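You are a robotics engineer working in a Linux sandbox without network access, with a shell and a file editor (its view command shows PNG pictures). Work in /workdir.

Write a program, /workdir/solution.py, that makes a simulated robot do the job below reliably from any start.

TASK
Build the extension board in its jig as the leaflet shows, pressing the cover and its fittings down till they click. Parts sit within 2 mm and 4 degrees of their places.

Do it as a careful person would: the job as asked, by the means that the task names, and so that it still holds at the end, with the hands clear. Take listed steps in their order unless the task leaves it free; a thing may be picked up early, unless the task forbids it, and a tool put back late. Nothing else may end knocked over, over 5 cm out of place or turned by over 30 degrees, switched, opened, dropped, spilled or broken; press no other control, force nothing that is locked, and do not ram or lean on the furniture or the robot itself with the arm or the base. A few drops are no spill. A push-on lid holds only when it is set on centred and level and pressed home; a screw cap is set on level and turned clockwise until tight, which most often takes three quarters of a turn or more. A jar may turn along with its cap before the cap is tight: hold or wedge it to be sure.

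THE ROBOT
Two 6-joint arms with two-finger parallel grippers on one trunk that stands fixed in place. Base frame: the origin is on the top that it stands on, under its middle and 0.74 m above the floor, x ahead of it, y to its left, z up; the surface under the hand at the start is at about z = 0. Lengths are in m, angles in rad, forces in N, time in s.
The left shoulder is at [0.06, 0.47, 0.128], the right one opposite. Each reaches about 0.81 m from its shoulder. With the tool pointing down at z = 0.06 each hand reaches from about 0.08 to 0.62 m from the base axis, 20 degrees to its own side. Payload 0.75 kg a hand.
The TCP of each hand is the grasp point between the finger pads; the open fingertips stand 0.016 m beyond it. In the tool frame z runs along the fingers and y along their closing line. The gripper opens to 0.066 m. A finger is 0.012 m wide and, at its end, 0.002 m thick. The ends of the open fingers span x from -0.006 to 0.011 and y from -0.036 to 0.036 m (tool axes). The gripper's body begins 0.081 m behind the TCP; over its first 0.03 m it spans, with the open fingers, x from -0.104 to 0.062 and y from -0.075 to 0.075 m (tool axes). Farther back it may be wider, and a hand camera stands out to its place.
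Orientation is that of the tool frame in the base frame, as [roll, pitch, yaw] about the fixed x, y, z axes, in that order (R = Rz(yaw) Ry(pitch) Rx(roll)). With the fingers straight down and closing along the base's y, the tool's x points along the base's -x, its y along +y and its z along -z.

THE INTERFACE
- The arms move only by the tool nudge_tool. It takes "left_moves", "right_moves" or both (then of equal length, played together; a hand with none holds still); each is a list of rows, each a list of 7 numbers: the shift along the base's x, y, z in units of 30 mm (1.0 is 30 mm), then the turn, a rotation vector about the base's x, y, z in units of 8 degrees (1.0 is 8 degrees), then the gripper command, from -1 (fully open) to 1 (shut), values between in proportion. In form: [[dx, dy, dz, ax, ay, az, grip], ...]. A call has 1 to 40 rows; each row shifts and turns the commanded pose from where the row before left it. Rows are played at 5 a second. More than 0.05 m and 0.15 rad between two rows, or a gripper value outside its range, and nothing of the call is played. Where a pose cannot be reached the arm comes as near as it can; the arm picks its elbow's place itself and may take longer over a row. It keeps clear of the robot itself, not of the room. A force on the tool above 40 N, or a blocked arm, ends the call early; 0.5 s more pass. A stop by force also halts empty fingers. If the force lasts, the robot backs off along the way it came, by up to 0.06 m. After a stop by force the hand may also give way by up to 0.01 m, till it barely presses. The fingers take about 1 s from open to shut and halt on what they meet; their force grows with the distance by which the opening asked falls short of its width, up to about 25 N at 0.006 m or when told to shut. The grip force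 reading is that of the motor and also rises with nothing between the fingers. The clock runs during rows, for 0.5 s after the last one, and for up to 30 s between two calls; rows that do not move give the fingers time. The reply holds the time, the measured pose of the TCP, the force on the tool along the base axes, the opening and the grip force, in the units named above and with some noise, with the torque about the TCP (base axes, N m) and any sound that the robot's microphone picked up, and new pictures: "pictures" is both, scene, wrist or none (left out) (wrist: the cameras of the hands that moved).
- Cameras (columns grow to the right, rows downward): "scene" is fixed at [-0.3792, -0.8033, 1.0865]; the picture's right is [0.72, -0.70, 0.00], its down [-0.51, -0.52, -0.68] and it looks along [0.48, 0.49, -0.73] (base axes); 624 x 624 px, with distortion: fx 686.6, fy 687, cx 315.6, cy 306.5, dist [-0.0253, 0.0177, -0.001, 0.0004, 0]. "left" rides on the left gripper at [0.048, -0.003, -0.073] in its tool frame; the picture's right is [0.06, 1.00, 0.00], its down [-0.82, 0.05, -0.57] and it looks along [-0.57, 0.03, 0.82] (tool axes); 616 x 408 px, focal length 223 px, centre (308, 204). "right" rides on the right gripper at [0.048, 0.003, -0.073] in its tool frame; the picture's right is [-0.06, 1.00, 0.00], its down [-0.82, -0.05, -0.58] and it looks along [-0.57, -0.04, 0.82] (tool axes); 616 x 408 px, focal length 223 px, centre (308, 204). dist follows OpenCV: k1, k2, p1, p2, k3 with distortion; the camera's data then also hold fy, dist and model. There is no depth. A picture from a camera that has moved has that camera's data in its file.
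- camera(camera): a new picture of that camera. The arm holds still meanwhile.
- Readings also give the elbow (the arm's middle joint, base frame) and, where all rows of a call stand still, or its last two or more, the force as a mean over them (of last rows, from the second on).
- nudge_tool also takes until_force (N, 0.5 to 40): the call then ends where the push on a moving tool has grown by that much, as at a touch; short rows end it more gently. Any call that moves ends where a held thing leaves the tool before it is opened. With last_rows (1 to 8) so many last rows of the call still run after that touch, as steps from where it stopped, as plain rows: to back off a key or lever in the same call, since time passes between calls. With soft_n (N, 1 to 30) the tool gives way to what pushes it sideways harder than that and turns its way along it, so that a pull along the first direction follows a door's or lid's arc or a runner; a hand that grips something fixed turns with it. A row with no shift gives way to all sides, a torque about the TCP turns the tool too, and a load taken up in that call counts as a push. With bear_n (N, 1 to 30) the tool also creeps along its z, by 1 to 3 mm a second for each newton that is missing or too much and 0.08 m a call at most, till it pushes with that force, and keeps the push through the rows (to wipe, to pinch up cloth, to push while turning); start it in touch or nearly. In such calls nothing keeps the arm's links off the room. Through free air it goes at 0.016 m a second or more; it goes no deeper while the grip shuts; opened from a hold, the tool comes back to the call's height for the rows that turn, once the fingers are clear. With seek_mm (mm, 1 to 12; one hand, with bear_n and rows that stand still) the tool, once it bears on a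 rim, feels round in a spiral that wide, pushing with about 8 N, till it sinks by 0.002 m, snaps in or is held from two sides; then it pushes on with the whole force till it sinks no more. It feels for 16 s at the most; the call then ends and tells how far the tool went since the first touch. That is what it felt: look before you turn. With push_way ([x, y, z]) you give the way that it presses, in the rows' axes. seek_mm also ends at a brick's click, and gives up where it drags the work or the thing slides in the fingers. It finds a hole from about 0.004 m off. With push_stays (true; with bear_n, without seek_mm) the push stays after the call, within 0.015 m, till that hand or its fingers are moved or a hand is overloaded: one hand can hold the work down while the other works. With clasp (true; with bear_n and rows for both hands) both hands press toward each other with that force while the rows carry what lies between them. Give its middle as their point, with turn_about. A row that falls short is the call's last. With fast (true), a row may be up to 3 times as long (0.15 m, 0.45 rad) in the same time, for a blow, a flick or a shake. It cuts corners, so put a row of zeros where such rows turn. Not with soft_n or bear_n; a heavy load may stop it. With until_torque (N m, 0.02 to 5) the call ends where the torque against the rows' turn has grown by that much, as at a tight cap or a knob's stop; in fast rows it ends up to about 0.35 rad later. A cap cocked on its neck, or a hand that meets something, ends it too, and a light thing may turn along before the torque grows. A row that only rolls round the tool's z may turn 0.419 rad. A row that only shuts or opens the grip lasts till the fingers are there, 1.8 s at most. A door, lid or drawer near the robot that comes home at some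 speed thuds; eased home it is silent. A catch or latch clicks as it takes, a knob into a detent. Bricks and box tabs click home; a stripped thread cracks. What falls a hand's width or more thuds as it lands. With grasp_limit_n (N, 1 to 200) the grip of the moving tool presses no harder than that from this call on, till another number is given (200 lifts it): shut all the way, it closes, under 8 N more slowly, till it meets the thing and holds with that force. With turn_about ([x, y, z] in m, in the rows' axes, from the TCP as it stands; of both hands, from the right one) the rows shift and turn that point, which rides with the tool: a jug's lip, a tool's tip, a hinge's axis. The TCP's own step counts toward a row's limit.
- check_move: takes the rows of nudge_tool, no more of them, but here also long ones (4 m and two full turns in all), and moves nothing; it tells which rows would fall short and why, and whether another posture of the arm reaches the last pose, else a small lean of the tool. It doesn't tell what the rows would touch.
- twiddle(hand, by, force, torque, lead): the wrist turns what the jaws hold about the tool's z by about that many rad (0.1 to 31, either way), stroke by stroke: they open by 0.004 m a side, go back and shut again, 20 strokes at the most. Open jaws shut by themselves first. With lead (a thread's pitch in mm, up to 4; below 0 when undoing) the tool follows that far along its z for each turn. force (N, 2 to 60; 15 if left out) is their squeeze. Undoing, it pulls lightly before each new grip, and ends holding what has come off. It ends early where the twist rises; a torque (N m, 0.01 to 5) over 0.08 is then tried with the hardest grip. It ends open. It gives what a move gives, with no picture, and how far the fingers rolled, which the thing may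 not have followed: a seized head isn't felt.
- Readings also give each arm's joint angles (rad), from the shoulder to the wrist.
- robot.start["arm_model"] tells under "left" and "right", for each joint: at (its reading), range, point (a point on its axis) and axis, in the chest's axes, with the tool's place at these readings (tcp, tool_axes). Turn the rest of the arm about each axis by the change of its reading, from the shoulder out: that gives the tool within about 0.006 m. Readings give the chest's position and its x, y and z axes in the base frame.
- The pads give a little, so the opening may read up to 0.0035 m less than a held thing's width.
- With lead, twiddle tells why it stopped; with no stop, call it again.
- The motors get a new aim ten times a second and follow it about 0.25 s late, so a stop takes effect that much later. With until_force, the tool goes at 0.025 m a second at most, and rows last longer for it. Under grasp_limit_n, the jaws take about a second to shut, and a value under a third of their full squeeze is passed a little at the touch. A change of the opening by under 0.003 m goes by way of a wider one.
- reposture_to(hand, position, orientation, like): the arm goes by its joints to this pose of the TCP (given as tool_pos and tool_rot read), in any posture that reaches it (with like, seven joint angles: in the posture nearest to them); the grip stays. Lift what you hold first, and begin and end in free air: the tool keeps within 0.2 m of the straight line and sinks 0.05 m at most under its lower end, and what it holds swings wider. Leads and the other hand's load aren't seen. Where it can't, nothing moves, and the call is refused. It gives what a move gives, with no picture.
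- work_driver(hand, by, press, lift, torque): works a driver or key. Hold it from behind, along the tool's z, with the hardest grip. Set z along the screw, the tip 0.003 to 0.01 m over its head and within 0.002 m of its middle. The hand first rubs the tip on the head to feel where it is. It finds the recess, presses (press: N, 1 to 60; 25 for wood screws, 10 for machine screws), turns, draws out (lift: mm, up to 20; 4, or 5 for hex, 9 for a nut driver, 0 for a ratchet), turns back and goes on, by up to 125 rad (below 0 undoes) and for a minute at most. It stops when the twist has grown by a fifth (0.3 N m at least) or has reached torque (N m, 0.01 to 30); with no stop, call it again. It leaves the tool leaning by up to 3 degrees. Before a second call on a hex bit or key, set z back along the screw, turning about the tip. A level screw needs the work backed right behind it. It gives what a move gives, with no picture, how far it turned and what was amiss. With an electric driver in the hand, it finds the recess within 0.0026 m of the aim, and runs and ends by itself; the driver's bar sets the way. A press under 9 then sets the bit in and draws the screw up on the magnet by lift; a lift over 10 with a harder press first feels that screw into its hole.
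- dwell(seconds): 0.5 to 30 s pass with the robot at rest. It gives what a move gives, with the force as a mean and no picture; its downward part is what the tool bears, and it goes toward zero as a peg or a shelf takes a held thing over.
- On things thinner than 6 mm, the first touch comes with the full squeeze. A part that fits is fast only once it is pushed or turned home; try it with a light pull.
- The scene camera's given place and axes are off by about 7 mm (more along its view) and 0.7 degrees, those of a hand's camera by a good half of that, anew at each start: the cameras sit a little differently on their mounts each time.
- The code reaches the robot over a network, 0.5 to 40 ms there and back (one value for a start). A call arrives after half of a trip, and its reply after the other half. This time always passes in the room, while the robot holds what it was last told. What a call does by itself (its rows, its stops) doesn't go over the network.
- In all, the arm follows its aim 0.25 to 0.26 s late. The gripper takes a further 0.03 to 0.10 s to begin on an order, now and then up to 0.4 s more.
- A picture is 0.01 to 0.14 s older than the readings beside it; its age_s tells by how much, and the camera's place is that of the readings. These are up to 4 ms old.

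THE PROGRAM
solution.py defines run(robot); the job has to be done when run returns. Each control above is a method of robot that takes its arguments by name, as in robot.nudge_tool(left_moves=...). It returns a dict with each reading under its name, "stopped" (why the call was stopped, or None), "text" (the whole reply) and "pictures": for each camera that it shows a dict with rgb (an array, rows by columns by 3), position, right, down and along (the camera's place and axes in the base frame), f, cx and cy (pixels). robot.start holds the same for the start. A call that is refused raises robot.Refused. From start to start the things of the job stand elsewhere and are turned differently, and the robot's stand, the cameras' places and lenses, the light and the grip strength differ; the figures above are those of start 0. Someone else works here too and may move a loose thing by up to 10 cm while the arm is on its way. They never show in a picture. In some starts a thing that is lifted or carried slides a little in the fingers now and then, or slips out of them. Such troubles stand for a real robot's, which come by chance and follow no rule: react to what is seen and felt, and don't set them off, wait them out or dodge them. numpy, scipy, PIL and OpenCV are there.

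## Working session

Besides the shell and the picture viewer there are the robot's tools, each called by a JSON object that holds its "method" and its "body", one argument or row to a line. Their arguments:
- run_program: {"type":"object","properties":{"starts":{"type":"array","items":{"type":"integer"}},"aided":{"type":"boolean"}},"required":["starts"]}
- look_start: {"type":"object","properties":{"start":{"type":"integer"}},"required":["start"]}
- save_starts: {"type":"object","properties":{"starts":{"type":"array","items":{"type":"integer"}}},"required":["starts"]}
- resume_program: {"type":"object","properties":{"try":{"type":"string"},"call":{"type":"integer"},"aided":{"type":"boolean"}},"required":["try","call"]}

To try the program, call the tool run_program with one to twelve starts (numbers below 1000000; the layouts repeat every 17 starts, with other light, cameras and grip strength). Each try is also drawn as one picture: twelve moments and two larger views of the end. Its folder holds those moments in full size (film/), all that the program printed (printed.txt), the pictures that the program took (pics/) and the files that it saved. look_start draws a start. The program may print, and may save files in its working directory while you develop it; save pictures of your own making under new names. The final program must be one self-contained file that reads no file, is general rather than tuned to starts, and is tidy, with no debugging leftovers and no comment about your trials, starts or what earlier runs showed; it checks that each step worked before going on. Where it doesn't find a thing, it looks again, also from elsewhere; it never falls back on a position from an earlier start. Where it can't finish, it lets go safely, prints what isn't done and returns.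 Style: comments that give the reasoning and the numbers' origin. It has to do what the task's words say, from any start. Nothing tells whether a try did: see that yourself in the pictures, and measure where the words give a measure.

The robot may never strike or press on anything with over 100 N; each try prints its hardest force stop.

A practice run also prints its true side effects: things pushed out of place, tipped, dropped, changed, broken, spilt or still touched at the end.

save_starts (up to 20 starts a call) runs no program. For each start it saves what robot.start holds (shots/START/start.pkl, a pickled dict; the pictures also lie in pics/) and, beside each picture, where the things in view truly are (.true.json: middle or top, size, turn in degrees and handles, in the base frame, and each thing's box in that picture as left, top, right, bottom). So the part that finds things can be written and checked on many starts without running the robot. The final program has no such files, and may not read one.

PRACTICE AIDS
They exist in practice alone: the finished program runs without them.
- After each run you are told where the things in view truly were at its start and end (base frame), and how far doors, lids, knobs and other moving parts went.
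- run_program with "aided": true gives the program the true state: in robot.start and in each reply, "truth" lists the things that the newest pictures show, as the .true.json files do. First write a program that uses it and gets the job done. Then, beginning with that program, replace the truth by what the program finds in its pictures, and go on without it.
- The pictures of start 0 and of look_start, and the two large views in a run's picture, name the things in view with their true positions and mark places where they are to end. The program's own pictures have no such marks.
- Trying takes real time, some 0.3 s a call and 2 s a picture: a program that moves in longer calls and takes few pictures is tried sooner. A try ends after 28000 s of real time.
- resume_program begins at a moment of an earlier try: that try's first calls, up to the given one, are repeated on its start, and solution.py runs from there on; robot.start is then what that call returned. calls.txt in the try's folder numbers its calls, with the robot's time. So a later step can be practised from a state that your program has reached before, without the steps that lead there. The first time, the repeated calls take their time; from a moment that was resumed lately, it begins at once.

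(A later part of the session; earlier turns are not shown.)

```bash
cd /workdir && cat src/i_search.py src/j_lookout.py
```

```text
from h_room import *
#<
# ---------------------------------------------------------------------------------------------
# Finding things. A pose is judged by probes: points on the thing's top, which should show its
# colours where nothing known explains them, and points round it, which should show what is known.
# ---------------------------------------------------------------------------------------------

def likeness(pixels, colour, slack=0.07, darkest=0.5, brightest=1.7):
    """1 for pixels that have this colour in some light; 0.6 where the hue is `slack` rad off."""
    scale = np.clip((pixels * colour).sum(-1) / (colour * colour).sum(-1), darkest, brightest)
    miss = ((pixels - scale[..., None] * colour) ** 2).sum(-1)
    return np.exp(-0.5 * miss / (16 + slack ** 2 * (pixels ** 2).sum(-1)))


def command(camera, places, radius=0):
    """How well a camera makes out things at these places: 0 too far or too slanting, 1 well."""
    way = camera[:3, 3] - places[:, :3]
    distance = np.linalg.norm(way, axis=1)
    return np.clip(np.minimum((560 + radius / 2 - distance) / 160, (way[:, 2] / distance - 0.45) / 0.3), 0, 1)


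class Rest:
    """One way for a thing to lie on a level surface: `T` is its pose over the point (0, 0, 0)."""

    def __init__(self, kind, turn):
        corners = kind.mesh.corners @ turn.T
        low, high = corners.min(0), corners.max(0)
        self.kind, self.upright = kind, turn[2, 2] > 0.9
        self.T = pose(-np.r_[(low + high)[:2] / 2, low[2]], turn)
        half, self.top = (high - low)[:2] / 2, (high - low)[2]
        self.radius = np.linalg.norm(half)
        # The top view is drawn as by a camera 10 m up, at about 200 pixels to its length.
        pitch = np.clip(self.radius / 100, 0.25, 0.7)
        eye = View(dict(rgb=np.zeros((1, 1, 3)), f=1e4 / pitch, cx=0.5, cy=0.5), pose(1e4 * Z, DOWN))
        grid = np.stack(np.meshgrid(*[np.arange(-h, h) for h in half / pitch + 2]), -1)
        colour, depth, owner = eye.cast([(kind.mesh, inv(eye.camera) @ self.T)], grid.reshape(-1, 2))
        self.palette, label = np.unique(colour.round(), axis=0, return_inverse=True)
        label = label.reshape(grid.shape[:2])
        inner = ndimage.distance_transform_edt(ndimage.morphological_gradient(label, 2) == 0) * pitch
        # Probes keep off the blurred borders, and small patches of colour get more than their share.
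        height = np.where(owner == 0, 1e4 - depth, np.inf)
        weight = (np.minimum(inner + pitch / 2, 3).ravel() ** 2 * np.exp(np.minimum(height, 25) / 20)
                  * (height < 85) * (likeness(colour, TABLE, 0.02, 0.3) < 0.9))
        weight /= np.sqrt(np.bincount(label.ravel(), weight) + 1e-9)[label.ravel()]
        chosen = np.searchsorted(np.cumsum(weight), (np.arange(PROBES) + 0.5) / PROBES * weight.sum())
        self.probes = carry(eye.camera, eye.rays(grid.reshape(-1, 2)[chosen]) * depth[chosen, None])
        self.labels = label.ravel()[chosen]
        # Each place round it is probed at its foot's height and at its top's: one of them is in sight.
        outline = oblong(*(2 * half + 8), 0, radius=min(half.min(), 6) + 3)
        run = np.r_[0, np.cumsum(np.linalg.norm(outline - np.roll(outline, -1, 0), axis=1))]
        ring = np.transpose([np.interp(np.arange(RING) / RING * run[-1], run, np.r_[c, c[0]]) for c in outline.T])
        self.points = np.vstack([self.probes, ring, ring + Z * min(self.top, 30)])

    def place(self, T):
        """(x, y, z, yaw) of the spot that the thing lies on at pose T."""
        spot = T @ inv(self.T)
        return np.r_[spot[:3, 3], yaw_of(spot)]


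PROBES, RING = 80, 24


@functools.cache
def rests_of(kind):
    """Upright first, then the ways in which a part may have fallen. Long ones don't stand on end."""
    turns = [0 * X]
    if kind.grips:
        turns += [X * QUARTER, X * np.pi]
    if kind.grips and kind.turns != ROUND:
        turns += [-X * QUARTER] + [Y * QUARTER, -Y * QUARTER] * int(kind.radius < 50)
    return [Rest(kind, rot(turn)) for turn in turns]


class Search:
    """Looks for things in one picture. `plain` is how well the known explains each pixel."""

    def __init__(self, view, room):
        self.view, self.room, self.scene = view, room, []
        self.random = np.random.default_rng(0)
        self.blind = view.hidden.copy()
        self.plain = likeness(view.rgb, TABLE.astype(np.float32), 0.033, 0.42, 1.7)
        v, u = np.nonzero((self.plain < 0.7) & ~self.blind)
        eye, feet = view.camera[:3, 3], view.ground(np.c_[u, v], 0)
        for x, y, radius, height in FIXTURES:
            # The point of each ray, below the fixture's top, that comes nearest to its axis.
            way, off = eye[:2] - feet[:, :2], [x, y] - feet[:, :2]
            share = np.clip((way * off).sum(1) / (way * way).sum(1), 0, min(height / eye[2], 1))
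            self.blind[v, u] |= np.hypot(*(off - share[:, None] * way).T) < radius + 5
        # The robot's outline is known only roughly, so whatever dark adjoins it is left out too.
        self.blind |= ndimage.binary_dilation(self.blind, iterations=12, mask=(view.rgb.max(2) < 75) & (self.plain < 0.7))
        self.spots, self.matches = np.nonzero((self.plain < 0.7) & ~self.blind), {}
        # Floor and walls lie outside the hull of the table's colour.
        table = cv2.findNonZero(cv2.erode(np.uint8((self.plain > 0.7) & ~self.blind), np.ones((7, 7))))
        self.table = np.zeros(self.blind.shape, np.uint8)
        if table is not None:
            cv2.fillConvexPoly(self.table, cv2.convexHull(table), 1)

    def match(self, colour):
        if tuple(colour) not in self.matches:
            self.matches[tuple(colour)] = likeness(self.view.rgb[self.spots], colour)
        return self.matches[tuple(colour)]

    def explain(self, items):
        """Takes in meshes with their poses in the camera, so that only what is new stands out."""
        view, (height, width) = self.view, self.blind.shape
        self.scene = self.scene + items
        grid = np.stack(np.meshgrid(np.arange(0, width, 2), np.arange(0, height, 2)), -1) + 0.5
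        corners = view.project(np.vstack([carry(T, mesh.corners) for mesh, T in items]))
        inside = ((grid > corners.min(0) - 2) & (grid < corners.max(0) + 2)).all(-1)
        if not inside.any():
            return
        colour, owner = np.tile(np.float32(TABLE), inside.shape + (1,)), np.full(inside.shape, -1)
        colour[inside], _, owner[inside] = view.cast(items, grid[inside])
        near = cv2.resize(cv2.dilate(np.uint8(owner >= 0), np.ones((5, 5))), (width, height)) > 0
        if items[0][0] is LEAFLET.mesh:  # its drawings of the parts must not be taken for them
            self.blind |= near
            return
        colour = cv2.resize(colour, (width, height))
        v, u = (index[near[self.spots]] for index in self.spots)
        for dv, du in ((0, 0), (2, 0), (-2, 0), (0, 2), (0, -2)):
            drawn = colour[np.clip(v + dv, 0, height - 1), np.clip(u + du, 0, width - 1)]
            self.plain[v, u] = np.maximum(self.plain[v, u], likeness(view.rgb[v, u], drawn, 0.06, 0.3, 1.6))
        self.plain[v, u] = np.maximum(self.plain[v, u], view.rgb[v, u].max(1) < 35)  # deep shadow

    def pixels(self, rest, places):
        """For each place (x, y, z, yaw), the rest's points as flat pixel indices, and which show."""
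        view, (x, y, z) = self.view, np.float32(rest.points.T)
        place = np.float32(places).T[..., None]
        c, s = np.cos(place[3]), np.sin(place[3])
        world = (place[0] + c * x - s * y, place[1] + s * x + c * y, place[2] + z)
        right, down, along = (row[3] + sum(a * b for a, b in zip(row, world))
                              for row in np.float32(inv(view.camera)[:3]))
        scale = np.float32(view.f) / np.maximum(along, 1)
        u, v = (np.int32(a * scale + np.float32(middle + 0.5)) for a, middle in zip((right, down), view.centre))
        shown = (u > 0) & (u < view.size[0]) & (v > 0) & (v < view.size[1])
        index = (v * view.size[0] + u) * shown
        return index, shown & ~self.blind.ravel()[index]

    def judge(self, rest, gains, places):
        """Each place's score, at most 1, and the share of its points that are in sight."""
        index, shown = self.pixels(rest, places)
        gain = (gains[rest.labels, index[:, :PROBES]] * shown[:, :PROBES]).sum(1)
        round_it = np.where(shown, self.plain.ravel()[index], -1)[:, PROBES:].reshape(-1, 2, RING).max(1)
        clutter = np.where(round_it < 0, 0, 1 - round_it).sum(1)
        top, ring = shown[:, :PROBES].mean(1), (round_it >= 0).mean(1)
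        if rest.kind is LEAFLET:  # it hides what is round it
            clutter, ring = 0, top
        return (gain / PROBES / (top + 0.1) - 0.8 * clutter / RING / (ring + 0.1)) * 1.1, np.minimum(top, ring)

    def locate(self, rest, least_share, near=None, within=8, tried=()):
        """The best place, anywhere or `within` so many mm of a pose: (score, share in sight, pose)."""
        plain, random = self.plain[self.spots], self.random
        gains = np.tile(-0.6 * self.plain, (len(rest.palette), 1, 1))
        places = [np.zeros((0, 4))]
        for label in np.unique(rest.labels):
            gain = 0.25 + 0.75 * self.match(rest.palette[label]) - plain
            gains[label][self.spots] = np.maximum(gain, -0.6)
            # Guesses put a probe on a pixel of its colour, at any turn.
            v, u = (index[(gain > 0.6) & ~self.blind[self.spots]] for index in self.spots)
            feet = self.view.ground(np.c_[u, v], 10)
            fitting = (self.table[v, u] > 0) & self.room.holds(feet) & (command(self.view.camera, feet) > 0)
            if near is None and fitting.sum() > 5:
                probes = np.repeat(rest.probes[rest.labels == label], min(10 + fitting.sum() // 4, 25), 0)
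                pick = random.choice(np.flatnonzero(fitting), len(probes))
                uv, yaw = np.c_[u[pick], v[pick]], random.uniform(-np.pi, np.pi, len(probes))
                if rest.kind is LEAFLET:  # it faces the robot
                    yaw = yaw / 6 - QUARTER
                floor = self.room.height(self.view.ground(uv, probes[:, 2:]), rest.kind)
                spot = self.view.ground(uv, (probes[:, 2] + floor)[:, None])
                spot = spot[:, 0] + 1j * spot[:, 1] - (probes[:, 0] + 1j * probes[:, 1]) * np.exp(1j * yaw)
                places.append(np.c_[spot.real, spot.imag, floor, yaw])
        if near is not None:
            places.append(rest.place(near) + random.normal(size=(400, 4)) * random.uniform(0, 1, (400, 1))
                          * [within, within, 0, 0.1])
        places, gains = np.vstack(places), gains.reshape(len(gains), -1)
        # The best guesses breed, in ever finer steps. Unrelated ones are kept so as not to get stuck.
        for size in (0.12 * rest.radius + 2, 0.06 * rest.radius + 1.5, 0.02 * rest.radius + 1, 1, 0):
            places = places[self.room.holds(places) & (command(self.view.camera, places, rest.radius) > 0)]
            for T in tried:
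                places = places[np.linalg.norm(places - rest.place(T), axis=1) > 25]
            places[:, 2] = self.room.height(places, rest.kind)
            if not len(places):
                return 0, 0, None
            score, share = self.judge(rest, gains, places)
            # Where a picture leaves the place open, as along a half-seen part, the expected one wins.
            astray = 0 if near is None else np.linalg.norm(places - rest.place(near), axis=1) / within
            order = np.argsort(2 * np.maximum(least_share + 0.05 - share, 0) + 0.04 * astray - 0.2 * share - score)
            if not size or score[order[0]] < 0.05:
                break
            cells = np.round(places[order] / [3 * size, 3 * size, np.inf, 3 * size / rest.radius])
            places = places[order[np.sort(np.unique(cells[:200], axis=0, return_index=True)[1])[:12]]]
            # Copies turned end for end about the topmost probes keep a tab in place.
            pivot = rest.probes[rest.probes[:, 2] > rest.probes[:, 2].max() - 1, :2].mean(0) @ [1, 1j]
            shift = 2 * pivot * np.exp(1j * places[:3, 3])
            places = np.vstack([places, places[:3] + np.c_[shift.real, shift.imag, 0 * shift.real, np.pi + 0 * shift.real]])
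            steps = random.normal(size=(360, 4)) * [size, size, 0, size / rest.radius]
            places = np.vstack([places, np.tile(places, (360, 1))[:360] + steps * random.uniform(0.2, 1, (360, 1))])
        return score[order[0]], share[order[0]], flat(*places[order[0]]) @ rest.T
from i_search import *
#<
LOG = []  #dev
# ---------------------------------------------------------------------------------------------
# Keeping track: every picture confirms, moves, adds or removes things, and adds to the calibration.
# ---------------------------------------------------------------------------------------------

def about_middle(rest, angle):
    """The change of a thing's pose that turns it on the spot."""
    return inv(rest.T) @ flat(0, 0, 0, angle) @ rest.T


class Lookout:
    def __init__(self, arms, room):
        self.arms, self.room, self.calibration = arms, room, Calibration(arms)
        self.jig = None

    def calibrate(self, view, fit, landmark):
        self.calibration.add(view, fit, landmark)
        for thing in self.room.things:
            if thing.sighting:
                self.put_down(thing)
            elif thing.seat is not None:
                thing.T = self.calibration.jig @ thing.seat
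            elif thing is self.jig:
                thing.T = self.calibration.jig
        for arm in self.arms:
            arm.carry_along()

    def put_down(self, thing):
        """Sets a thing's pose from its sighting, sliding it along the line of sight onto its support."""
        arm, q, seen = thing.sighting
        camera = arm.tool_at(q) @ arm.mount
        T, eye = camera @ seen, camera[:3, 3]
        if thing.rest.upright:
            middle = carry(T, Z * min(thing.kind.top, 20))
            foot = self.room.height(T[None, :3, 3], thing.kind)[0]
            shift = (middle - eye) * (foot - T[2, 3]) / (middle - eye)[2]
            T = flat(*(T[:3, 3] + shift), yaw_of(T))
        thing.T = T

    def see_fingers(self, arm):
        view, seen = arm.view(fingers=True), inv(arm.mount)
        fit = fit_body(view, finger_body(arm.gap), seen, 2 * self.calibration.doubt(view, seen, "fingers"))
        if fit.quality > 0.45:
            self.calibrate(view, fit, "fingers")

    def fit_near(self, search, rest, T):
        """Fits the edges of a thing that the search has placed at T, right to within 3 px."""
        view, kind = search.view, rest.kind
        seen, A = inv(view.camera) @ T, adjoint(inv(rest.T))
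        level = rest.upright and (T @ inv(rest.T))[2, 3] < 1
        give = (0.2, 0.2) if level else (2, 1) if rest.upright else (3, 10)  # in height and in tilt
        turn = 1 if kind.turns == ROUND and rest.upright else 20
        doubt = 2 * self.calibration.doubt(view, seen) + A @ spread((30, 30, give[0]), (give[1], give[1], turn)) @ A.T
        points = carry(inv(rest.T), rest.probes)
        points = points[view.shows(view.project(carry(seen, points))) | (np.arange(PROBES) % 20 == 0)]
        J = np.transpose([(view.project(carry(seen @ from_twist(step), points))
                           - view.project(carry(seen, points))).ravel() / 1e-4 for step in 1e-4 * np.eye(6)])
        slack = max(3, 1.5 * view.f / np.linalg.norm(seen[:3, 3]))
        doubt = np.linalg.inv(np.linalg.inv(doubt) + J.T @ J / len(points) / slack ** 2)
        return fit_body(view, kind.body, seen, (doubt + doubt.T) / 2, search.scene)

    def best_turn(self, search, rest, T, lead=0):
        """Of the turns that leave a thing's outline alike, the fit of the best and its lead."""
        kind = rest.kind
        count = (4 if kind is SOCKET and abs(rest.T[2, 2]) > 0.9
                 else 2 if kind in (JIG, SHELL, COVER, SWITCH) and rest.upright else 1)
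        fits = [self.fit_near(search, rest, T @ about_middle(rest, 2 * np.pi * k / count)) for k in range(count)]
        merits = [fit.quality * np.sqrt(fit.count) for fit in fits] + [0]
        merits[0] += lead
        return fits[np.argmax(merits[:-1])], np.diff(sorted(merits))[-1]

    def adopt(self, search, thing, fit):
        view, kind = search.view, thing.kind
        thing.distance = np.linalg.norm(fit.T[:3, 3])
        if kind is JIG:
            self.calibrate(view, fit, "jig")
            return
        thing.sighting = view.arm, view.q, fit.T
        self.put_down(thing)
        if (kind.radius > 28 and kind not in STRIPS.values() and kind is not LEAFLET and thing.rest.upright
                and thing.T[2, 3] < 1 and fit.quality > 0.45 and fit.count > 40):
            self.calibrate(view, fit, "table")

    def convincing(self, search, kind, score, fit):
        """Limits lie between the values of true things and of what they can be mistaken for."""
        if kind in STRIPS.values():  # thin, and its brass glints
            return fit.quality > 0.12 and score + fit.quality > (0.62 if kind is STRIPS["black"] else 0.5)
        return fit.quality > {JIG: 0.35, FUSE: 0.45, BLOCK: 0.4}.get(kind, 0.3) and score + fit.quality > 0.8

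    def check(self, search, thing, closely):
        """Looks for a known thing near its place. It is forgotten if that place is plainly empty."""
        view, rest, kind = search.view, thing.rest, thing.kind
        place, seen = rest.place(thing.T)[None], inv(view.camera) @ thing.T
        in_sight, clear = search.pixels(rest, place)[1][0, :PROBES].mean(), command(view.camera, place, rest.radius)[0]
        if in_sight > 0.2 and clear > 0:
            error = np.sqrt(np.trace(self.calibration.doubt(view, seen, "jig")[:3, :3])) if self.jig else 20
            within = min(6 + 1.5 * error + thing.distance / 80, 40)
            score, share, T = search.locate(rest, min(0.8 * in_sight, 0.6), thing.T, within)
            log = ['check', kind.name, score, share, T, None]; LOG.append(log)  #dev
            shift = np.linalg.norm((T - thing.T)[:3, 3]) if score > 0.2 else np.inf
            if shift < 2.5 * within:
                found = inv(view.camera) @ T
                if shift < 5 and score > 0.4:
                    seen = found
                if share > 0.3 and (closely or shift > 8 or score < 0.4 or kind.radius > 100
                                    or np.linalg.norm(found[:3, 3]) < 0.85 * thing.distance):
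                    fit, lead = self.best_turn(search, rest, T, thing.lead)
                    log[5] = (fit.quality, fit.count, lead)  #dev
                    if self.convincing(search, kind, score, fit):
                        seen, thing.lead, thing.merit = fit.T, lead, max(thing.merit, score + fit.quality)
                        self.adopt(search, thing, fit)
                    elif fit.quality < 0.3 and score < 0.5:
                        shift = np.inf
            if shift >= 2.5 * within and in_sight > 0.7 and clear > 0.7 and kind is not JIG:
                probes = carry(seen @ inv(rest.T), rest.probes)
                if (view.cast(search.scene, view.project(probes))[1] > probes[:, 2] - 12).mean() > 0.8:
                    log[0] = 'lost'  #dev
                    self.room.things.remove(thing)
                    return
        search.explain([(kind.mesh, seen)])

    def discover(self, search, rest):
        """Looks for a thing that is not known yet, and tells whether one was found."""
        kind, tried = rest.kind, []
        least_share = 0.3 if kind is LEAFLET else 0.5 if kind.radius > 100 else 0.75
        for _ in range(3):
            score, share, T = search.locate(rest, least_share, tried=tried)
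            if score < 0.25:
                break
            tried.append(T)
            if share < least_share:
                continue
            fit, lead = self.best_turn(search, rest, T)
            log = ['reject', kind.name, score, share, T, (fit.quality, fit.count, lead)]; LOG.append(log)  #dev
            # One more than there should be is either one that has been moved, or the truer find.
            known = self.room.loose(kind) + [thing for thing in self.room.built() if thing.kind is kind]
            welcome = len(known) < COUNTS[kind] or any(
                np.linalg.norm((thing.T - T)[:2, 3]) < 130 or thing.merit < score + fit.quality
                for thing in self.room.loose(kind))
            if welcome and self.convincing(search, kind, score, fit) and (kind is not JIG or lead > 1):
                log[0] = 'new'  #dev
                thing = Thing(rest, search.view.camera @ fit.T)
                thing.lead, thing.merit = lead, score + fit.quality
                self.room.things.append(thing)
                if kind is JIG:
                    self.jig, self.calibration.state[24:] = thing, (*thing.T[:2, 3], yaw_of(thing.T))
                self.adopt(search, thing, fit)
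                search.explain([(kind.mesh, fit.T)])
                return True
        return False

    def register(self, view):
        """Fits the jig with all that is built into it. Their poses then hold for this part of the room."""
        built, seen = self.room.built(), inv(view.camera) @ self.calibration.jig
        fit = fit_body(view, [(thing.kind.mesh, thing.seat) for thing in built], seen,
                       2 * self.calibration.doubt(view, seen, "jig"), self.scene(view, built))
        trace('reg', fit.quality, fit.count, tw(inv(seen) @ fit.T))  #dev
        if fit.quality < 0.3 or fit.count < 40:
            return False
        self.calibrate(view, fit, "jig")
        for thing in built:
            thing.T = view.camera @ fit.T @ thing.seat
        return True

    def scene(self, view, without):
        return [(thing.kind.mesh, inv(view.camera) @ thing.T) for thing in self.room.things if thing not in without]

    def see_in_hand(self, view):
        """Corrects the held part's pose in the tool. Only a much better match counts as a slide."""
        arm = view.arm
        thing, in_tool = arm.held
        seen, A = inv(arm.mount) @ in_tool, adjoint(inv(in_tool) @ pose(FINGERTIP))
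        held, slid = (fit_body(view, thing.kind.body, seen, A @ doubt @ A.T, self.scene(view, [thing]))
                      for doubt in (spread((0.5, 0.3, 0.2), (0.2, 0.3, 0.6)), spread((3, 0.4, 3), (0.5, 5, 0.8))))
        trace('hand', held.quality, slid.quality, held.count, tw(inv(seen) @ held.T), tw(inv(seen) @ slid.T), arm.gap)  #dev
        if slid.quality > max(held.quality + 0.1, 0.3):
            trace('EV slid')  #dev
            arm.held = thing, arm.mount @ slid.T
        elif held.quality > 0.25:
            arm.held = thing, arm.mount @ held.T
        arm.carry_along()

    def observe(self, view, target=None):
        search = Search(view, self.room)
        if self.room.built():
            if command(view.camera, self.jig.T[None, :3, 3], JIG.radius) > 0:
                self.register(view)
            search.explain([(thing.kind.mesh, inv(view.camera) @ thing.T) for thing in self.room.built()])
        for kind in SOUGHT:
            for thing in self.room.loose(kind):
                self.check(search, thing, thing is target)
            for _ in range(COUNTS[kind] - sum(thing.kind is kind for thing in self.room.built())):
                if kind is JIG and self.jig or not self.discover(search, rests_of(kind)[0]):
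                    break
        for entry in LOG: trace(*entry[:4], entry[4] is not None and entry[4][:3, 3], entry[5])  #dev
        LOG.clear()  #dev
        return search
```

```bash
cd /workdir && cat src/d_vision.py dev.py build.py rv.py vis.py
```

```text
from c_models import *
#<
# ---------------------------------------------------------------------------------------------
# Fitting meshes to a picture. Across every visible edge of a mesh, the colour profile that the
# meshes predict is slid over the picture's; the pose that explains most matches is then sought.
# ---------------------------------------------------------------------------------------------

STEP = 0.5   # px between the points of a profile
HALF = 7     # points on each side of an edge that a predicted profile has


def slopes(profiles):
    """Colour slopes along profiles. Shadows change only brightness, so its slope counts less."""
    slope = np.diff(profiles, axis=1)
    hue = ndimage.gaussian_filter1d(profiles[:, 1:] + profiles[:, :-1], 2 / STEP, 1, mode="nearest") + 4
    hue /= np.linalg.norm(hue, axis=2, keepdims=True)
    brightening = (slope * hue).sum(2, keepdims=True)
    return slope - brightening * hue + 0.5 * brightening / np.sqrt(3)


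class View:
    """One picture of a hand camera. `camera` is its best known pose in the base frame."""

    def __init__(self, picture, camera):
        self.rgb = np.asarray(picture["rgb"], np.float32)[..., :3]
        # Exposure and colour cast differ between pictures; the green table serves as a grey card.
        sample = self.rgb[::4, ::4].reshape(-1, 3)
        green = sample[(sample[:, 1] > 1.1 * sample[:, ::2].max(1)) & (sample[:, 1] > 45)]
        if len(green) > 150:
            self.rgb = self.rgb * (TABLE / np.median(green, axis=0)).astype(np.float32)
        self.f = picture["f"]
        self.centre = np.array([picture["cx"], picture["cy"]]) - 0.5  # pixel middles are whole
        self.size = np.array(self.rgb.shape[1::-1])
        self.camera = camera
        self.hidden = np.zeros(self.rgb.shape[:2], bool)

    def project(self, points):
        return points[..., :2] / np.maximum(points[..., 2:], 1e-3) * self.f + self.centre

    def rays(self, uv):
        uv = np.asarray(uv, float)
        return np.concatenate([(uv - self.centre) / self.f, np.ones(uv.shape[:-1] + (1,))], -1)

    def ground(self, uv, z):
        """Where the rays through these pixels meet the level plane at height z."""
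        rays = self.rays(uv) @ self.camera[:3, :3].T
        reach = (z - self.camera[2, 3]) / np.minimum(rays[..., 2:], -1e-3)
        return self.camera[:3, 3] + rays * reach

    def shows(self, uv, margin=1):
        inside = ((uv >= margin) & (uv <= self.size - 1 - margin)).all(-1)
        pixel = np.clip(np.round(uv), 0, self.size - 1).astype(int)
        return inside & ~self.hidden[pixel[..., 1], pixel[..., 0]]

    def sample(self, uv):
        uv = uv.astype(np.float32)
        return cv2.remap(np.asarray(self.rgb, np.float32), uv[..., 0], uv[..., 1], cv2.INTER_CUBIC,
                         borderMode=cv2.BORDER_REPLICATE)

    def cast(self, scene, uv):
        """Colour, depth and index of what `scene` (mesh, pose in camera) shows at these pixels."""
        order = np.argsort(uv[:, 0])
        u, v = uv[order].T
        rays = self.rays(uv[order])
        colour = np.tile(np.array(TABLE, float), (len(u), 1))
        depth, owner = np.full(len(u), np.inf), np.full(len(u), -1)
        for index, (mesh, T) in enumerate(scene):
            corners = carry(T, mesh.corners)
            normals = mesh.normals @ T[:3, :3].T
            offsets = (normals * carry(T, mesh.anchors)).sum(1)
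            pixels = self.project(corners)
            low = np.minimum.reduceat(pixels, mesh.starts)
            high = np.maximum.reduceat(pixels, mesh.starts)
            first, last = np.searchsorted(u, low[:, 0]), np.searchsorted(u, high[:, 0])
            wanted = ((offsets < 0) & (last > first) & (high[:, 1] > v.min()) & (low[:, 1] < v.max())
                      & (np.maximum.reduceat(corners[:, 2], mesh.starts) > 1))
            if not wanted.any():
                continue
            walls = np.cross(corners, carry(T, mesh.successors))
            # The light comes from above: upright faces show about half as bright as level ones.
            shade = 0.5 + 0.5 * np.clip(normals @ self.camera[2, :3], -0.3, 1)
            for f in np.flatnonzero(wanted):
                rows = v[first[f]:last[f]]
                hit = first[f] + np.flatnonzero((rows >= low[f, 1]) & (rows <= high[f, 1]))
                for k, span in enumerate(mesh.spans[f]):
                    if len(hit):
                        hit = hit[((rays[hit] @ walls[span].T).max(1) <= 0) == (k == 0)]
                if len(hit):
                    along = offsets[f] / (rays[hit] @ normals[f])
                    nearer = along < depth[hit]
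                    hit = hit[nearer]
                    depth[hit], owner[hit] = along[nearer], index
                    colour[hit] = mesh.colours[f] * shade[f]
        back = np.argsort(order)
        return colour[back], depth[back], owner[back]

    def edge_points(self, mesh, T, spacing):
        """Points on the outline and creases of a mesh, with the edge's normal in the picture."""
        eye = inv(T)[:3, 3]
        facing = ((eye - mesh.anchors) * mesh.normals).sum(1) > 0
        seen = facing[mesh.sides].sum(1)
        edges = mesh.edges[(seen == 1) | ((seen == 2) & mesh.sharp)]
        a, b = mesh.corners[edges], mesh.successors[edges]
        # Steps of at most 0.5 mm are thinned to the wanted spacing, which is in pixels.
        counts = np.ceil(np.linalg.norm(b - a, axis=1) / 0.5).astype(int)
        which = np.repeat(np.arange(len(edges)), counts)
        share = (np.arange(len(which)) - (np.cumsum(counts) - counts)[which] + 0.5) / counts[which]
        points = a[which] + (b - a)[which] * share[:, None]
        in_camera = carry(T, points)
        uv = self.project(in_camera)
        tangent = self.project(carry(T, points + ((b - a) / counts[:, None])[which])) - uv
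        length = np.linalg.norm(tangent, axis=1) * ((in_camera[:, 2] > 15) & self.shows(uv, 3))
        keep = np.flatnonzero(np.diff(np.floor(np.cumsum(length) / spacing), prepend=0))
        normal = tangent[keep, ::-1] * [-1, 1] / length[keep, None]
        return points[keep], uv[keep], normal, edges[which[keep]], share[keep]


class Edges:
    """The visible edge points of one body, each with its match score at every offset."""

    def __init__(self, view, body, T, others, reach, spacing, most=450):
        self.view = view
        scene = [(mesh, T @ place) for mesh, place in body] + others
        found = [view.edge_points(mesh, T @ place, spacing) for mesh, place in body]
        X = np.vstack([carry(place, f[0]) for (_, place), f in zip(body, found)])
        uv, normal, self.edge, self.share = (np.concatenate([f[k] for f in found]) for k in (1, 2, 3, 4))
        self.piece = np.repeat(np.arange(len(body)), [len(f[0]) for f in found])
        keep = np.arange(len(X))
        if len(X):
            beside = uv[:, None] + normal[:, None] * np.array([-0.1, 0.1])[:, None]
            colour, depth, _ = view.cast(scene, beside.reshape(-1, 2))
            keep = np.flatnonzero((depth.reshape(-1, 2).max(1) > carry(T, X)[:, 2] - 0.3)
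                                  & (np.abs(colour[::2] - colour[1::2]).max(1) > 14)
                                  & view.shows(uv + 2.5 * normal) & view.shows(uv - 2.5 * normal))
        if len(keep) > most:
            keep = keep[np.linspace(0, len(keep) - 1, most).astype(int)]
        self.X, self.uv, self.normal = X[keep], uv[keep], normal[keep]
        self.edge, self.share, self.piece = self.edge[keep], self.share[keep], self.piece[keep]
        self.count = len(keep)
        if self.count:
            self._match(scene, int(reach / STEP))

    def _match(self, scene, reach):
        view, uv, normal = self.view, self.uv[:, None], self.normal[:, None]

        def line(half):
            return uv + normal * ((np.arange(-half, half) + 0.5) * STEP)[:, None]

        predicted = view.cast(scene, line(HALF).reshape(-1, 2))[0].reshape(self.count, -1, 3)
        window = np.hanning(2 * HALF + 1)[1:-1, None] ** 0.5
        predicted = slopes(ndimage.gaussian_filter1d(predicted, 1.0 / STEP, 1, mode="nearest"))
        predicted *= window
        expected = np.linalg.norm(predicted, axis=(1, 2)) + 1e-6
        points, tangent = line(HALF + reach), normal[..., ::-1] * [-1, 1]
        actual = slopes(sum(view.sample(points + k * tangent) for k in (-0.8, 0, 0.8)) / 3)
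        actual *= view.shows(points)[:, 1:, None]
        slides = np.lib.stride_tricks.sliding_window_view(actual, 2 * HALF - 1, axis=1)
        match = np.einsum("nsct,ntc->ns", slides, predicted * window / expected[:, None, None])
        energy = np.einsum("nsct,nsct,t->ns", slides, slides, window[:, 0] ** 2)
        # Correlation, damped where the picture's edge is far weaker than predicted or than noise.
        floor = (0.15 * expected[:, None]) ** 2 + 2.0 ** 2
        self.score = np.maximum(match / np.sqrt(energy + floor), 0) ** 2
        left, mid, right = match[:, :-2], match[:, 1:-1], match[:, 2:]
        peak = (mid > left) & (mid >= right)
        shift = 0.5 * (left - right) / np.minimum(left - 2 * mid + right, -1e-6)
        self.reach = reach
        self.peak_at = (np.arange(1 - reach, reach) + np.where(peak, shift, 0)) * STEP
        self.peak_score = np.where(peak, self.score[:, 1:-1], 0)

    def offsets(self, T):
        """How far the points have moved across their edges at pose T, and its derivative."""
        points = carry(T, self.X)
        moved = ((self.view.project(points) - self.uv) * self.normal).sum(1)
        pull = np.c_[self.normal, -(self.normal * points[:, :2]).sum(1) / points[:, 2]]
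        pull = (pull * self.view.f / points[:, 2:]) @ T[:3, :3]
        return moved, np.c_[pull, np.cross(self.X, pull)]

    def nearest(self, moved, width):
        """For each point the best peak within about `width` px: its distance and its weight."""
        miss = self.peak_at - moved[:, None]
        weight = self.peak_score ** 2 * np.exp(-0.5 * (miss / width) ** 2)
        best = weight.argmax(1), np.arange(self.count)
        return miss[best[::-1]], weight[best[::-1]]


class Fit:
    """A body's pose in the camera, what the picture says about it, and how well it matches."""

    def __init__(self, T):
        self.T, self.quality, self.count, self.surprise = T, 0.0, 0, 0.0
        self.information, self.gradient = np.zeros((6, 6)), np.zeros(6)


def settle(edges, T, expected, stiffness, widths):
    """Robust Gauss-Newton steps from T, held to the expected pose by its uncertainty."""
    fit = Fit(T)
    for width in widths:
        moved, J = edges.offsets(fit.T)
        miss, weight = edges.nearest(moved, width)
        # Neighbouring points share their errors, so many of them count as only a few dozen.
        weight = weight / 0.25 ** 2 / (1 + weight.sum() / 40)
        fit.information, gradient = J.T @ (J * weight[:, None]), J.T @ (weight * miss)
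        step = np.linalg.solve(fit.information + stiffness,
                               gradient - stiffness @ to_twist(inv(expected) @ fit.T))
        fit.T, fit.gradient = fit.T @ from_twist(step), gradient - fit.information @ step
    fit.quality = np.sqrt(edges.nearest(edges.offsets(fit.T)[0], 0.6)[1]).mean()
    fit.count, fit.edges = edges.count, edges
    off = to_twist(inv(expected) @ fit.T)
    fit.surprise = off @ stiffness @ off
    return fit


def fit_body(view, body, expected, doubt, others=(), spacing=2.5, rounds=2):
    """Fits `body` (meshes with their places) near the `expected` pose in the camera's frame.

    `doubt` is the covariance of that pose as a twist in the body's frame, and `others` are meshes
    with poses in the camera's frame that hide the body or show behind it.
    """
    others, stiffness, fit = list(others), np.linalg.inv(doubt), Fit(expected)
    root = np.linalg.cholesky(doubt)
    middle = np.mean([carry(place, (m.low + m.high) / 2) for m, place in body], 0)
    blur = np.sqrt(np.linalg.eigvalsh(doubt[:3, :3])[-1]) * view.f / np.linalg.norm(carry(expected, middle))
    edges = Edges(view, body, expected, others, np.clip(3 * blur + 3, 5, 30), spacing, 250)
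    if edges.count < 8:
        return fit
    # Many poses are tried on the score curves at once, in ever smaller clouds round the best.
    J = edges.offsets(expected)[1] @ root
    random, best = np.random.default_rng(0), np.zeros((1, 6))
    scale = max(np.sqrt((J ** 2).sum(1).mean()), 0.5)
    for size in (1.3, 0.5, 0.2, 0.08):
        if size < 1 and size * scale < 0.4:
            break
        tried = np.vstack([best, best[np.arange(900) % len(best)] + size * random.normal(size=(900, 6))])
        slack = int(np.clip(0.5 * size * scale / STEP, 1, 7))
        curves = ndimage.gaussian_filter1d(ndimage.maximum_filter1d(edges.score, slack, 1), slack / 2, 1)
        at = np.round(tried @ J.T / STEP).astype(int) + edges.reach
        curves = np.pad(curves, ((0, 0), (1, 1)))
        merit = curves[np.arange(edges.count), np.clip(at + 1, 0, 2 * edges.reach + 2)].mean(1)
        best = tried[np.argsort(0.003 * (tried ** 2).sum(1) - merit)[:12]]
    fit = max((settle(edges, expected @ from_twist(root @ guess), expected, stiffness, (2, 1.5, 1, 0.7))
               for guess in best[:3]), key=lambda f: f.quality - 0.003 * f.surprise)
    for _ in range(rounds):
        edges = Edges(view, body, fit.T, others, 4, spacing)
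        if edges.count < 8:
            return Fit(expected)
        fit = settle(edges, fit.T, expected, stiffness, (1.5, 1, 0.7, 0.5, 0.5))
    return fit
"""Development helpers: logging proxy."""
import pickle, time, copy, numpy as np
class Logged:
    def __init__(s,robot):
        s._r=robot; s.Refused=robot.Refused; s.start=robot.start; s.log=[('start',{},s._slim(robot.start),None)]; s.note=None
    def _slim(s,r):
        r=dict(r)
        if r.get('pictures'):
            import cv2
            r['pictures']={c:{**{a:b for a,b in p.items() if a!='rgb'},'png':cv2.imencode('.png',np.ascontiguousarray(p['rgb']))[1]} for c,p in r['pictures'].items()}
        return r
    def __getattr__(s,n):
        def f(**k):
            try: r=getattr(s._r,n)(**k)
            except s.Refused as e:
                s.log.append((n,k,{'refused':str(e)},None)); raise
            s.log.append((n,copy.deepcopy(k),s._slim(r),copy.deepcopy(s.note() if callable(s.note) else s.note))); return r
        return f
    def save(s): pickle.dump(s.log,open('log.pkl','wb'))
def load(run):
    import cv2
    L=pickle.load(open(f'/workdir/runs/{run}/log.pkl','rb'))
    class P(dict):
        def __missing__(s,k):
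            if k=='rgb': return cv2.imdecode(s['png'],1)
            raise KeyError(k)
    for n,k,r,_ in L:
        if r.get('pictures'): r['pictures']={c:P(p) for c,p in r['pictures'].items()}
    return L
TRACE=[None,None]
def fmt(a):
    if isinstance(a,(float,np.floating)): return '%.2f'%a
    if isinstance(a,np.ndarray): return '['+' '.join('%.1f'%x for x in a.ravel())+']'
    if isinstance(a,(tuple,list)): return '('+' '.join(fmt(x) for x in a)+')'
    return str(a)
def trace(*a):
    if TRACE[0]: print(len(TRACE[1].log)-1,*[fmt(x) for x in a],file=TRACE[0],flush=True)
def tw(T):
    from scipy.spatial.transform import Rotation
    return np.r_[T[:3,3],Rotation.from_matrix(T[:3,:3]).as_rotvec(degrees=True)]
def devrun(robot,Job):
    import traceback
    robot=Logged(robot); TRACE[:]=open('trace.txt','w'),robot; t0=time.process_time()
    try:
        s=Job(robot); s.kind='survey'
        robot.note=lambda:(s.kind,s.phase,[(x.kind.name,x.T.copy(),x.seat) for x in s.room.things],[(a.offsets,a.mount,a.held and a.held[1]) for a in s.arms])
        s.run()
    except BaseException: trace('EV crash',traceback.format_exc()); print('crash')
    finally: trace('end',time.process_time()-t0); robot.save()
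import glob,sys
out=[]
for i,f in enumerate(sorted(glob.glob('/workdir/src/[a-z]_*.py'))):
    s=open(f).read(); out.append((s.split('#<\n',1)[1] if i else s).strip('\n'))
s='\n\n\n'.join(out)+'\n'
if len(sys.argv)>1 and sys.argv[1]=='dev': s="import sys; sys.path.insert(0,'/workdir')\n"+s
else: s=''.join(l for l in s.splitlines(True) if not l.rstrip().endswith('#dev'))
compile(s,'solution.py','exec'); open('/workdir/solution.py','w').write(s); print(len(s.splitlines()),'lines')
"""Views of a logged run, with the calibration that the run had (or none)."""
from vis import *
from h_room import *
from lay import truth,shot_truth,KIND
class R: pass
def arms_of(L):
    r=R(); r.start=L[0][2]; return [Arm(r,h) for h in('left','right')]
def views(run,logged=True):
    L=dev.load(run); arms=arms_of(L)
    for i,(n,k,r,note) in enumerate(L):
        for j,a in enumerate(arms):
            if a.hand in (r.get('pictures') or {}):
                a.read(r)
                if logged and i+1<len(L) and L[i+1][3]: a.offsets,a.mount=L[i+1][3][3][j][:2]
                v=a.view(); v.i,v.note,v.reply=i,note,r; yield v
import sys; sys.path.insert(0,'/workdir/src')
sys.path.insert(0,"/workdir"); from d_vision import *
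import dev
np.set_printoptions(precision=2,suppress=True,linewidth=200)
def campose(p): 
    R=np.array([p['right'],p['down'],p['along']]).T
    return pose(np.array(p['position'])*1000,Rotation.from_matrix(R).as_matrix())
def overlay(view,items,scale=2,roi=None,fits=()):
    im=cv2.resize(np.clip(255*(view.rgb/255)**0.8,0,255).astype(np.uint8)[...,::-1],None,fx=scale,fy=scale,interpolation=cv2.INTER_CUBIC)
    for f in fits:
        if not f.count: continue
        e=f.edges; mv,_=e.offsets(f.T); miss,w=e.nearest(mv,0.6)
        for uv,ww in zip(view.project(carry(f.T,e.X)),w):
            cv2.circle(im,tuple(np.round(((uv+.5)*scale-.5)*16).astype(int)),16,(0,255,255) if ww>0.1 else (255,0,255),-1,cv2.LINE_AA,4)
    for m,T in items:
        X,uv,n,_,_=view.edge_points(m,T,1.5)
        if not len(X): continue
        d=np.maximum(view.cast(items,uv+.1*n)[1],view.cast(items,uv-.1*n)[1])
        for p in uv[d>carry(T,X)[:,2]-.3]:
            cv2.circle(im,tuple(np.round(((p+.5)*scale-.5)*16).astype(int)),8,(255,255,0),-1,cv2.LINE_AA,4)
    if roi is not None:
        x0,y0,x1,y1=[int(a*scale) for a in roi]; im=im[max(y0,0):y1,max(x0,0):x1]
    return im
def render(view,scene):
    uv=np.stack(np.meshgrid(np.arange(view.size[0]),np.arange(view.size[1])),-1).reshape(-1,2).astype(float)
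    return view.cast(scene,uv)[0].reshape(view.size[1],view.size[0],3)[...,::-1].astype(np.uint8)
def tile(ims,cols,out):
    H=max(i.shape[0] for i in ims); W=max(i.shape[1] for i in ims)
    ims=[cv2.copyMakeBorder(i,0,H-i.shape[0],0,W-i.shape[1],0) for i in ims]
    while len(ims)%cols: ims.append(ims[0]*0)
    cv2.imwrite(out,np.vstack([np.hstack(ims[i:i+cols]) for i in range(0,len(ims),cols)]))
def rectify(view,T,z,x0,x1,y0,y1,k=6,grid=10):
    xs=np.arange(x0,x1,1/k); ys=np.arange(y1,y0,-1/k)
    g=np.stack(np.meshgrid(xs,ys),-1); g=np.concatenate([g,np.full(g.shape[:2]+(1,),z)],-1)
    im=np.clip(255*(np.clip(view.sample(view.project(carry(T,g))),0,255)/255)**.8,0,255).astype(np.uint8)[...,::-1].copy()
    for x in range(int(np.ceil(x0/grid))*grid,int(x1),grid):
        c=int(round((x-x0)*k)); im[::3,c]=(0,255,255); cv2.putText(im,str(x),(c+1,10),0,.35,(0,255,255))
    for y in range(int(np.ceil(y0/grid))*grid,int(y1),grid):
        c=int(round((y1-y)*k)); im[min(c,len(im)-1),::3]=(0,255,255); cv2.putText(im,str(y),(1,c-1),0,.35,(0,255,255))
    return im
```

```bash
cd /workdir && cat src/b_mesh.py lay.py q1.py q2.py; ls runs; ls runs/012_start18 | head; ls v | head -50
```

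```text
from a_geom import *
#<
# ---------------------------------------------------------------------------------------------
# Meshes
# ---------------------------------------------------------------------------------------------

def oblong(length, width, z, x=0.0, y=0.0, radius=0.0):
    """A level, anticlockwise outline; rounded corners get two facets each."""
    points = []
    for quarter, (sx, sy) in enumerate(((1, 1), (-1, 1), (-1, -1), (1, -1))):
        for angle in (np.array([0, 0.5, 1]) + quarter) * np.pi / 2 if radius else [0]:
            points.append([x + sx * (length / 2 - radius) + radius * np.cos(angle),
                           y + sy * (width / 2 - radius) + radius * np.sin(angle), z])
    return np.array(points)


def circle(radius, z, x=0.0, y=0.0, sides=16):
    angles = np.arange(sides) * 2 * np.pi / sides
    radius = radius * (1 + (np.pi / sides) ** 2 / 3)  # gives the polygon the circle's area
    return np.c_[x + radius * np.cos(angles), y + radius * np.sin(angles), np.full(sides, z)]


class Mesh:
    """Convex coloured faces, some with convex holes, their edges, and a box round each solid."""

    def __init__(self):
        self.faces, self.colours, self.blocks = [], [], []

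    def face(self, outline, colour, holes=()):
        self.faces.append([np.asarray(outline, float), *holes])
        self.colours.append(colour)

    def skin(self, rings, colour):
        """Walls between outlines. Going upward they face out, going downward they line a hole."""
        for low, high in zip(rings, rings[1:]):
            for i in range(len(low)):
                self.face([low[i - 1], low[i], high[i], high[i - 1]], colour)

    def solid(self, rings, colour, holes=()):
        self.face(rings[0][::-1], colour)
        self.skin(rings, colour)
        self.face(rings[-1], colour, holes)
        self.blocks.append((np.vstack(rings).min(0), np.vstack(rings).max(0)))

    def mark(self, outline, colour):
        """A flat patch of colour. Its outline is returned, to be cut out of the face round it."""
        self.face(outline, colour)
        return outline

    def pit(self, outline, depth, wall, floor=None):
        """Lines a hole. Its outline is returned, to be cut out of the face round it."""
        self.skin([outline, outline - [0, 0, depth]], wall)
        if floor is not None:
            self.face(outline - [0, 0, depth], floor)
        return outline

    def box(self, length, width, bottom, top, colour, x=0.0, y=0.0):
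        self.solid([oblong(length, width, z, x, y) for z in (bottom, top)], colour)

    def done(self):
        self.colours = np.array(self.colours, float)
        outlines = [rings[0] for rings in self.faces]
        normals = np.array([np.cross(o, np.roll(o, -1, 0)).sum(0) for o in outlines])
        self.normals = normals / np.linalg.norm(normals, axis=1)[:, None]
        self.anchors = np.array([o[0] for o in outlines])
        rings = [ring for face in self.faces for ring in face]
        self.corners = np.vstack(rings)
        self.successors = np.vstack([np.roll(ring, -1, 0) for ring in rings])
        bounds = np.cumsum([0] + [len(ring) for ring in rings])
        spans = iter(zip(bounds, bounds[1:]))
        self.spans = [[slice(*next(spans)) for _ in face] for face in self.faces]
        self.starts = np.array([span[0].start for span in self.spans])
        shared = {}
        for f, span in enumerate(self.spans):
            for i in range(span[0].start, span[-1].stop):
                ends = (tuple(self.corners[i].round(3)), tuple(self.successors[i].round(3)))
                shared.setdefault(frozenset(ends), []).append((i, f))
        self.edges = np.array([users[0][0] for users in shared.values()])
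        self.sides = np.array([(users[0][1], users[-1][1]) for users in shared.values()])
        a, b = self.sides.T
        self.sharp = ((a == b) | ((self.normals[a] * self.normals[b]).sum(1) < 0.8)
                      | (self.colours[a] != self.colours[b]).any(1))
        self.low, self.high = self.corners.min(0), self.corners.max(0)
        return self
import sys,json; sys.path.insert(0,'/workdir/src')
sys.path.insert(0,"/workdir"); from d_vision import *
KIND={'white lower shell':SHELL,'red contact strip':STRIPS['red'],'green contact strip':STRIPS['green'],'black contact strip':STRIPS['black'],'terminal block':TERMINAL,'blue cover':COVER,'socket insert':SOCKET,'switch module':SWITCH,'fuse holder':FUSE,'pilot lens':LENS,'strip stand':STAND,'small parts stand':BLOCK,'leaflet':LEAFLET}
def truth(things):
    out=[]
    for t in things:
        if t['name'] not in KIND: continue
        k=KIND[t['name']]; T=flat(t['centre'][0]*1000,t['centre'][1]*1000,t['foot_top_z'][0]*1000,t['yaw']*DEG)
        if k is SHELL: T=T@flat(1.5,0)
        if k is LEAFLET: T=T@flat(0,-96.5)
        out.append((k,T))
        if k is BLOCK: out.append((JIG,flat(T[0,3]-105,T[1,3]-370,0,-90*DEG)))
    return out
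def shot_truth(s):
    out={}
    for c in('scene','left','right'):
        for t in json.load(open(f'/workdir/shots/{s}/pics/000_{c}.true.json'))['things']: out[t['name'],tuple(t['centre'])]=t
    return truth(out.values())
def plan(items,k=0.3,W=(-150,800),H=(-750,750)):
    im=np.full((int((W[1]-W[0])*k),int((H[1]-H[0])*k),3),(110,140,110),np.uint8)
    px=lambda p:np.round(np.c_[(H[1]-p[:,1])*k,(W[1]-p[:,0])*k]).astype(np.int32)
    for c,r in(((60,470),105),((60,-470),105),((0,0),50)): cv2.circle(im,tuple(px(np.array([c]))[0].tolist()),int(r*k),(40,40,40),-1)
    for kind,T in sorted(items,key=lambda i:i[1][2,3]+(i[0].top if i[0] is not LEAFLET else 0)):
        for f,c,n in sorted(zip(kind.mesh.faces,kind.mesh.colours,kind.mesh.normals),key=lambda a:a[0][0][:,2].mean()):
            if n[2]>.3: cv2.fillConvexPoly(im,px(carry(T,f[0])),c[::-1].tolist())
    return im
if __name__=='__main__':
    ims=[]
    for s in range(17):
        im=plan(shot_truth(s),.27); cv2.putText(im,str(s),(3,18),0,.6,(0,0,0),2); ims.append(cv2.copyMakeBorder(im,1,1,1,1,0))
    while len(ims)%4: ims.append(ims[0]*0)
    cv2.imwrite('v/a.png',np.vstack([np.hstack(ims[i:i+4]) for i in range(0,len(ims),4)]))
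import sys; from rv import *
run,a,b=sys.argv[1],int(sys.argv[2]),int(sys.argv[3])
L=dev.load(run); arms=arms_of(L)
for i in range(a,b+1):
    n,k,r,note=L[i]; j=0 if 'left_moves' in k else 1; arm=arms[j]; arm.read(r); arm.offsets=note[3][j][0]
    rows=np.array(k[arm.hand+'_moves']); J=[T for nm,T,s in note[2] if nm=='jig'][0]
    print(i,note[1],len(rows),'cmd',dev.fmt(J[:3,:3].T@rows[:,:3].sum(0)*30),'tip',dev.fmt(carry(inv(J)@arm.tool,FINGERTIP)),'F',r[arm.hand+'_contact_force'],'gap %.1f'%arm.gap,r.get('heard') or '',(r['stopped'] or '')[:40])
import sys; from rv import *
def series(run):
    L=dev.load(run); arms=arms_of(L); C=[forward(a.shoulder,a.aim) for a in arms]; out=[]
    for i in range(1,len(L)):
        n,k,r,note=L[i]
        if 'refused' in r: continue
        j=0 if 'left_moves' in k else 1; arm=arms[j]; q0=arm.q; a0=inverse(arm.shoulder,C[j]); arm.read(r); aims=[]
        for row in np.array(k[arm.hand+'_moves']): C[j]=pose(C[j][:3,3]+30*row[:3],rot(row[3:6]*8*DEG)@C[j][:3,:3]); aims.append(inverse(arm.shoulder,C[j]))
        out.append(dict(i=i,j=j,phase=note[1],q0=q0,q=arm.q,a0=a0,aims=np.array(aims),held=note[3][j][2] is not None,kind=note[0],t=r['time'],stop=r['stopped']))
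        if r['stopped']: C[j]=forward(arm.shoulder,arm.q-sag(arm.q))
    return out
if __name__=='__main__':
    f=lambda a:' '.join('%5.1f'%x for x in a*1000)
    for o in series(sys.argv[1]):
        if int(sys.argv[2])<=o['i']<=int(sys.argv[3]): print(o['i'],'%5.1f'%o['t'],'daim',f(o['aims'][-1]-o['a0']),'| dq',f(o['q']-o['q0']),'| lag',f(o['aims'][-1]+sag(o['q'])-o['q']))
002_start5
003_start5
004_start2
004_start5
005_start5
006_start0
006_start2
006_start7
007_start0
008_start0
009_start0
010_start0
011_start1
011_start2
011_start3
011_start4
011_start5
011_start7
011_start8
011_start9
012_start17
012_start18
013_start5
014_start5
015_start5
016_start5
calls.txt
film
film.png
log.pkl
pics
printed.txt
solution.py
trace.txt
P.pkl
a.png
b.png
c.png
d.png
e.png
finger.pkl
finger2.pkl
k1.pkl
lay.png
leaf.png
m1.png
m2.png
rows0.pkl
rows1.pkl
scenes0.png
scenes12.png
scenes16.png
scenes4.png
scenes8.png
series.pkl
series2.pkl
series3.pkl
```

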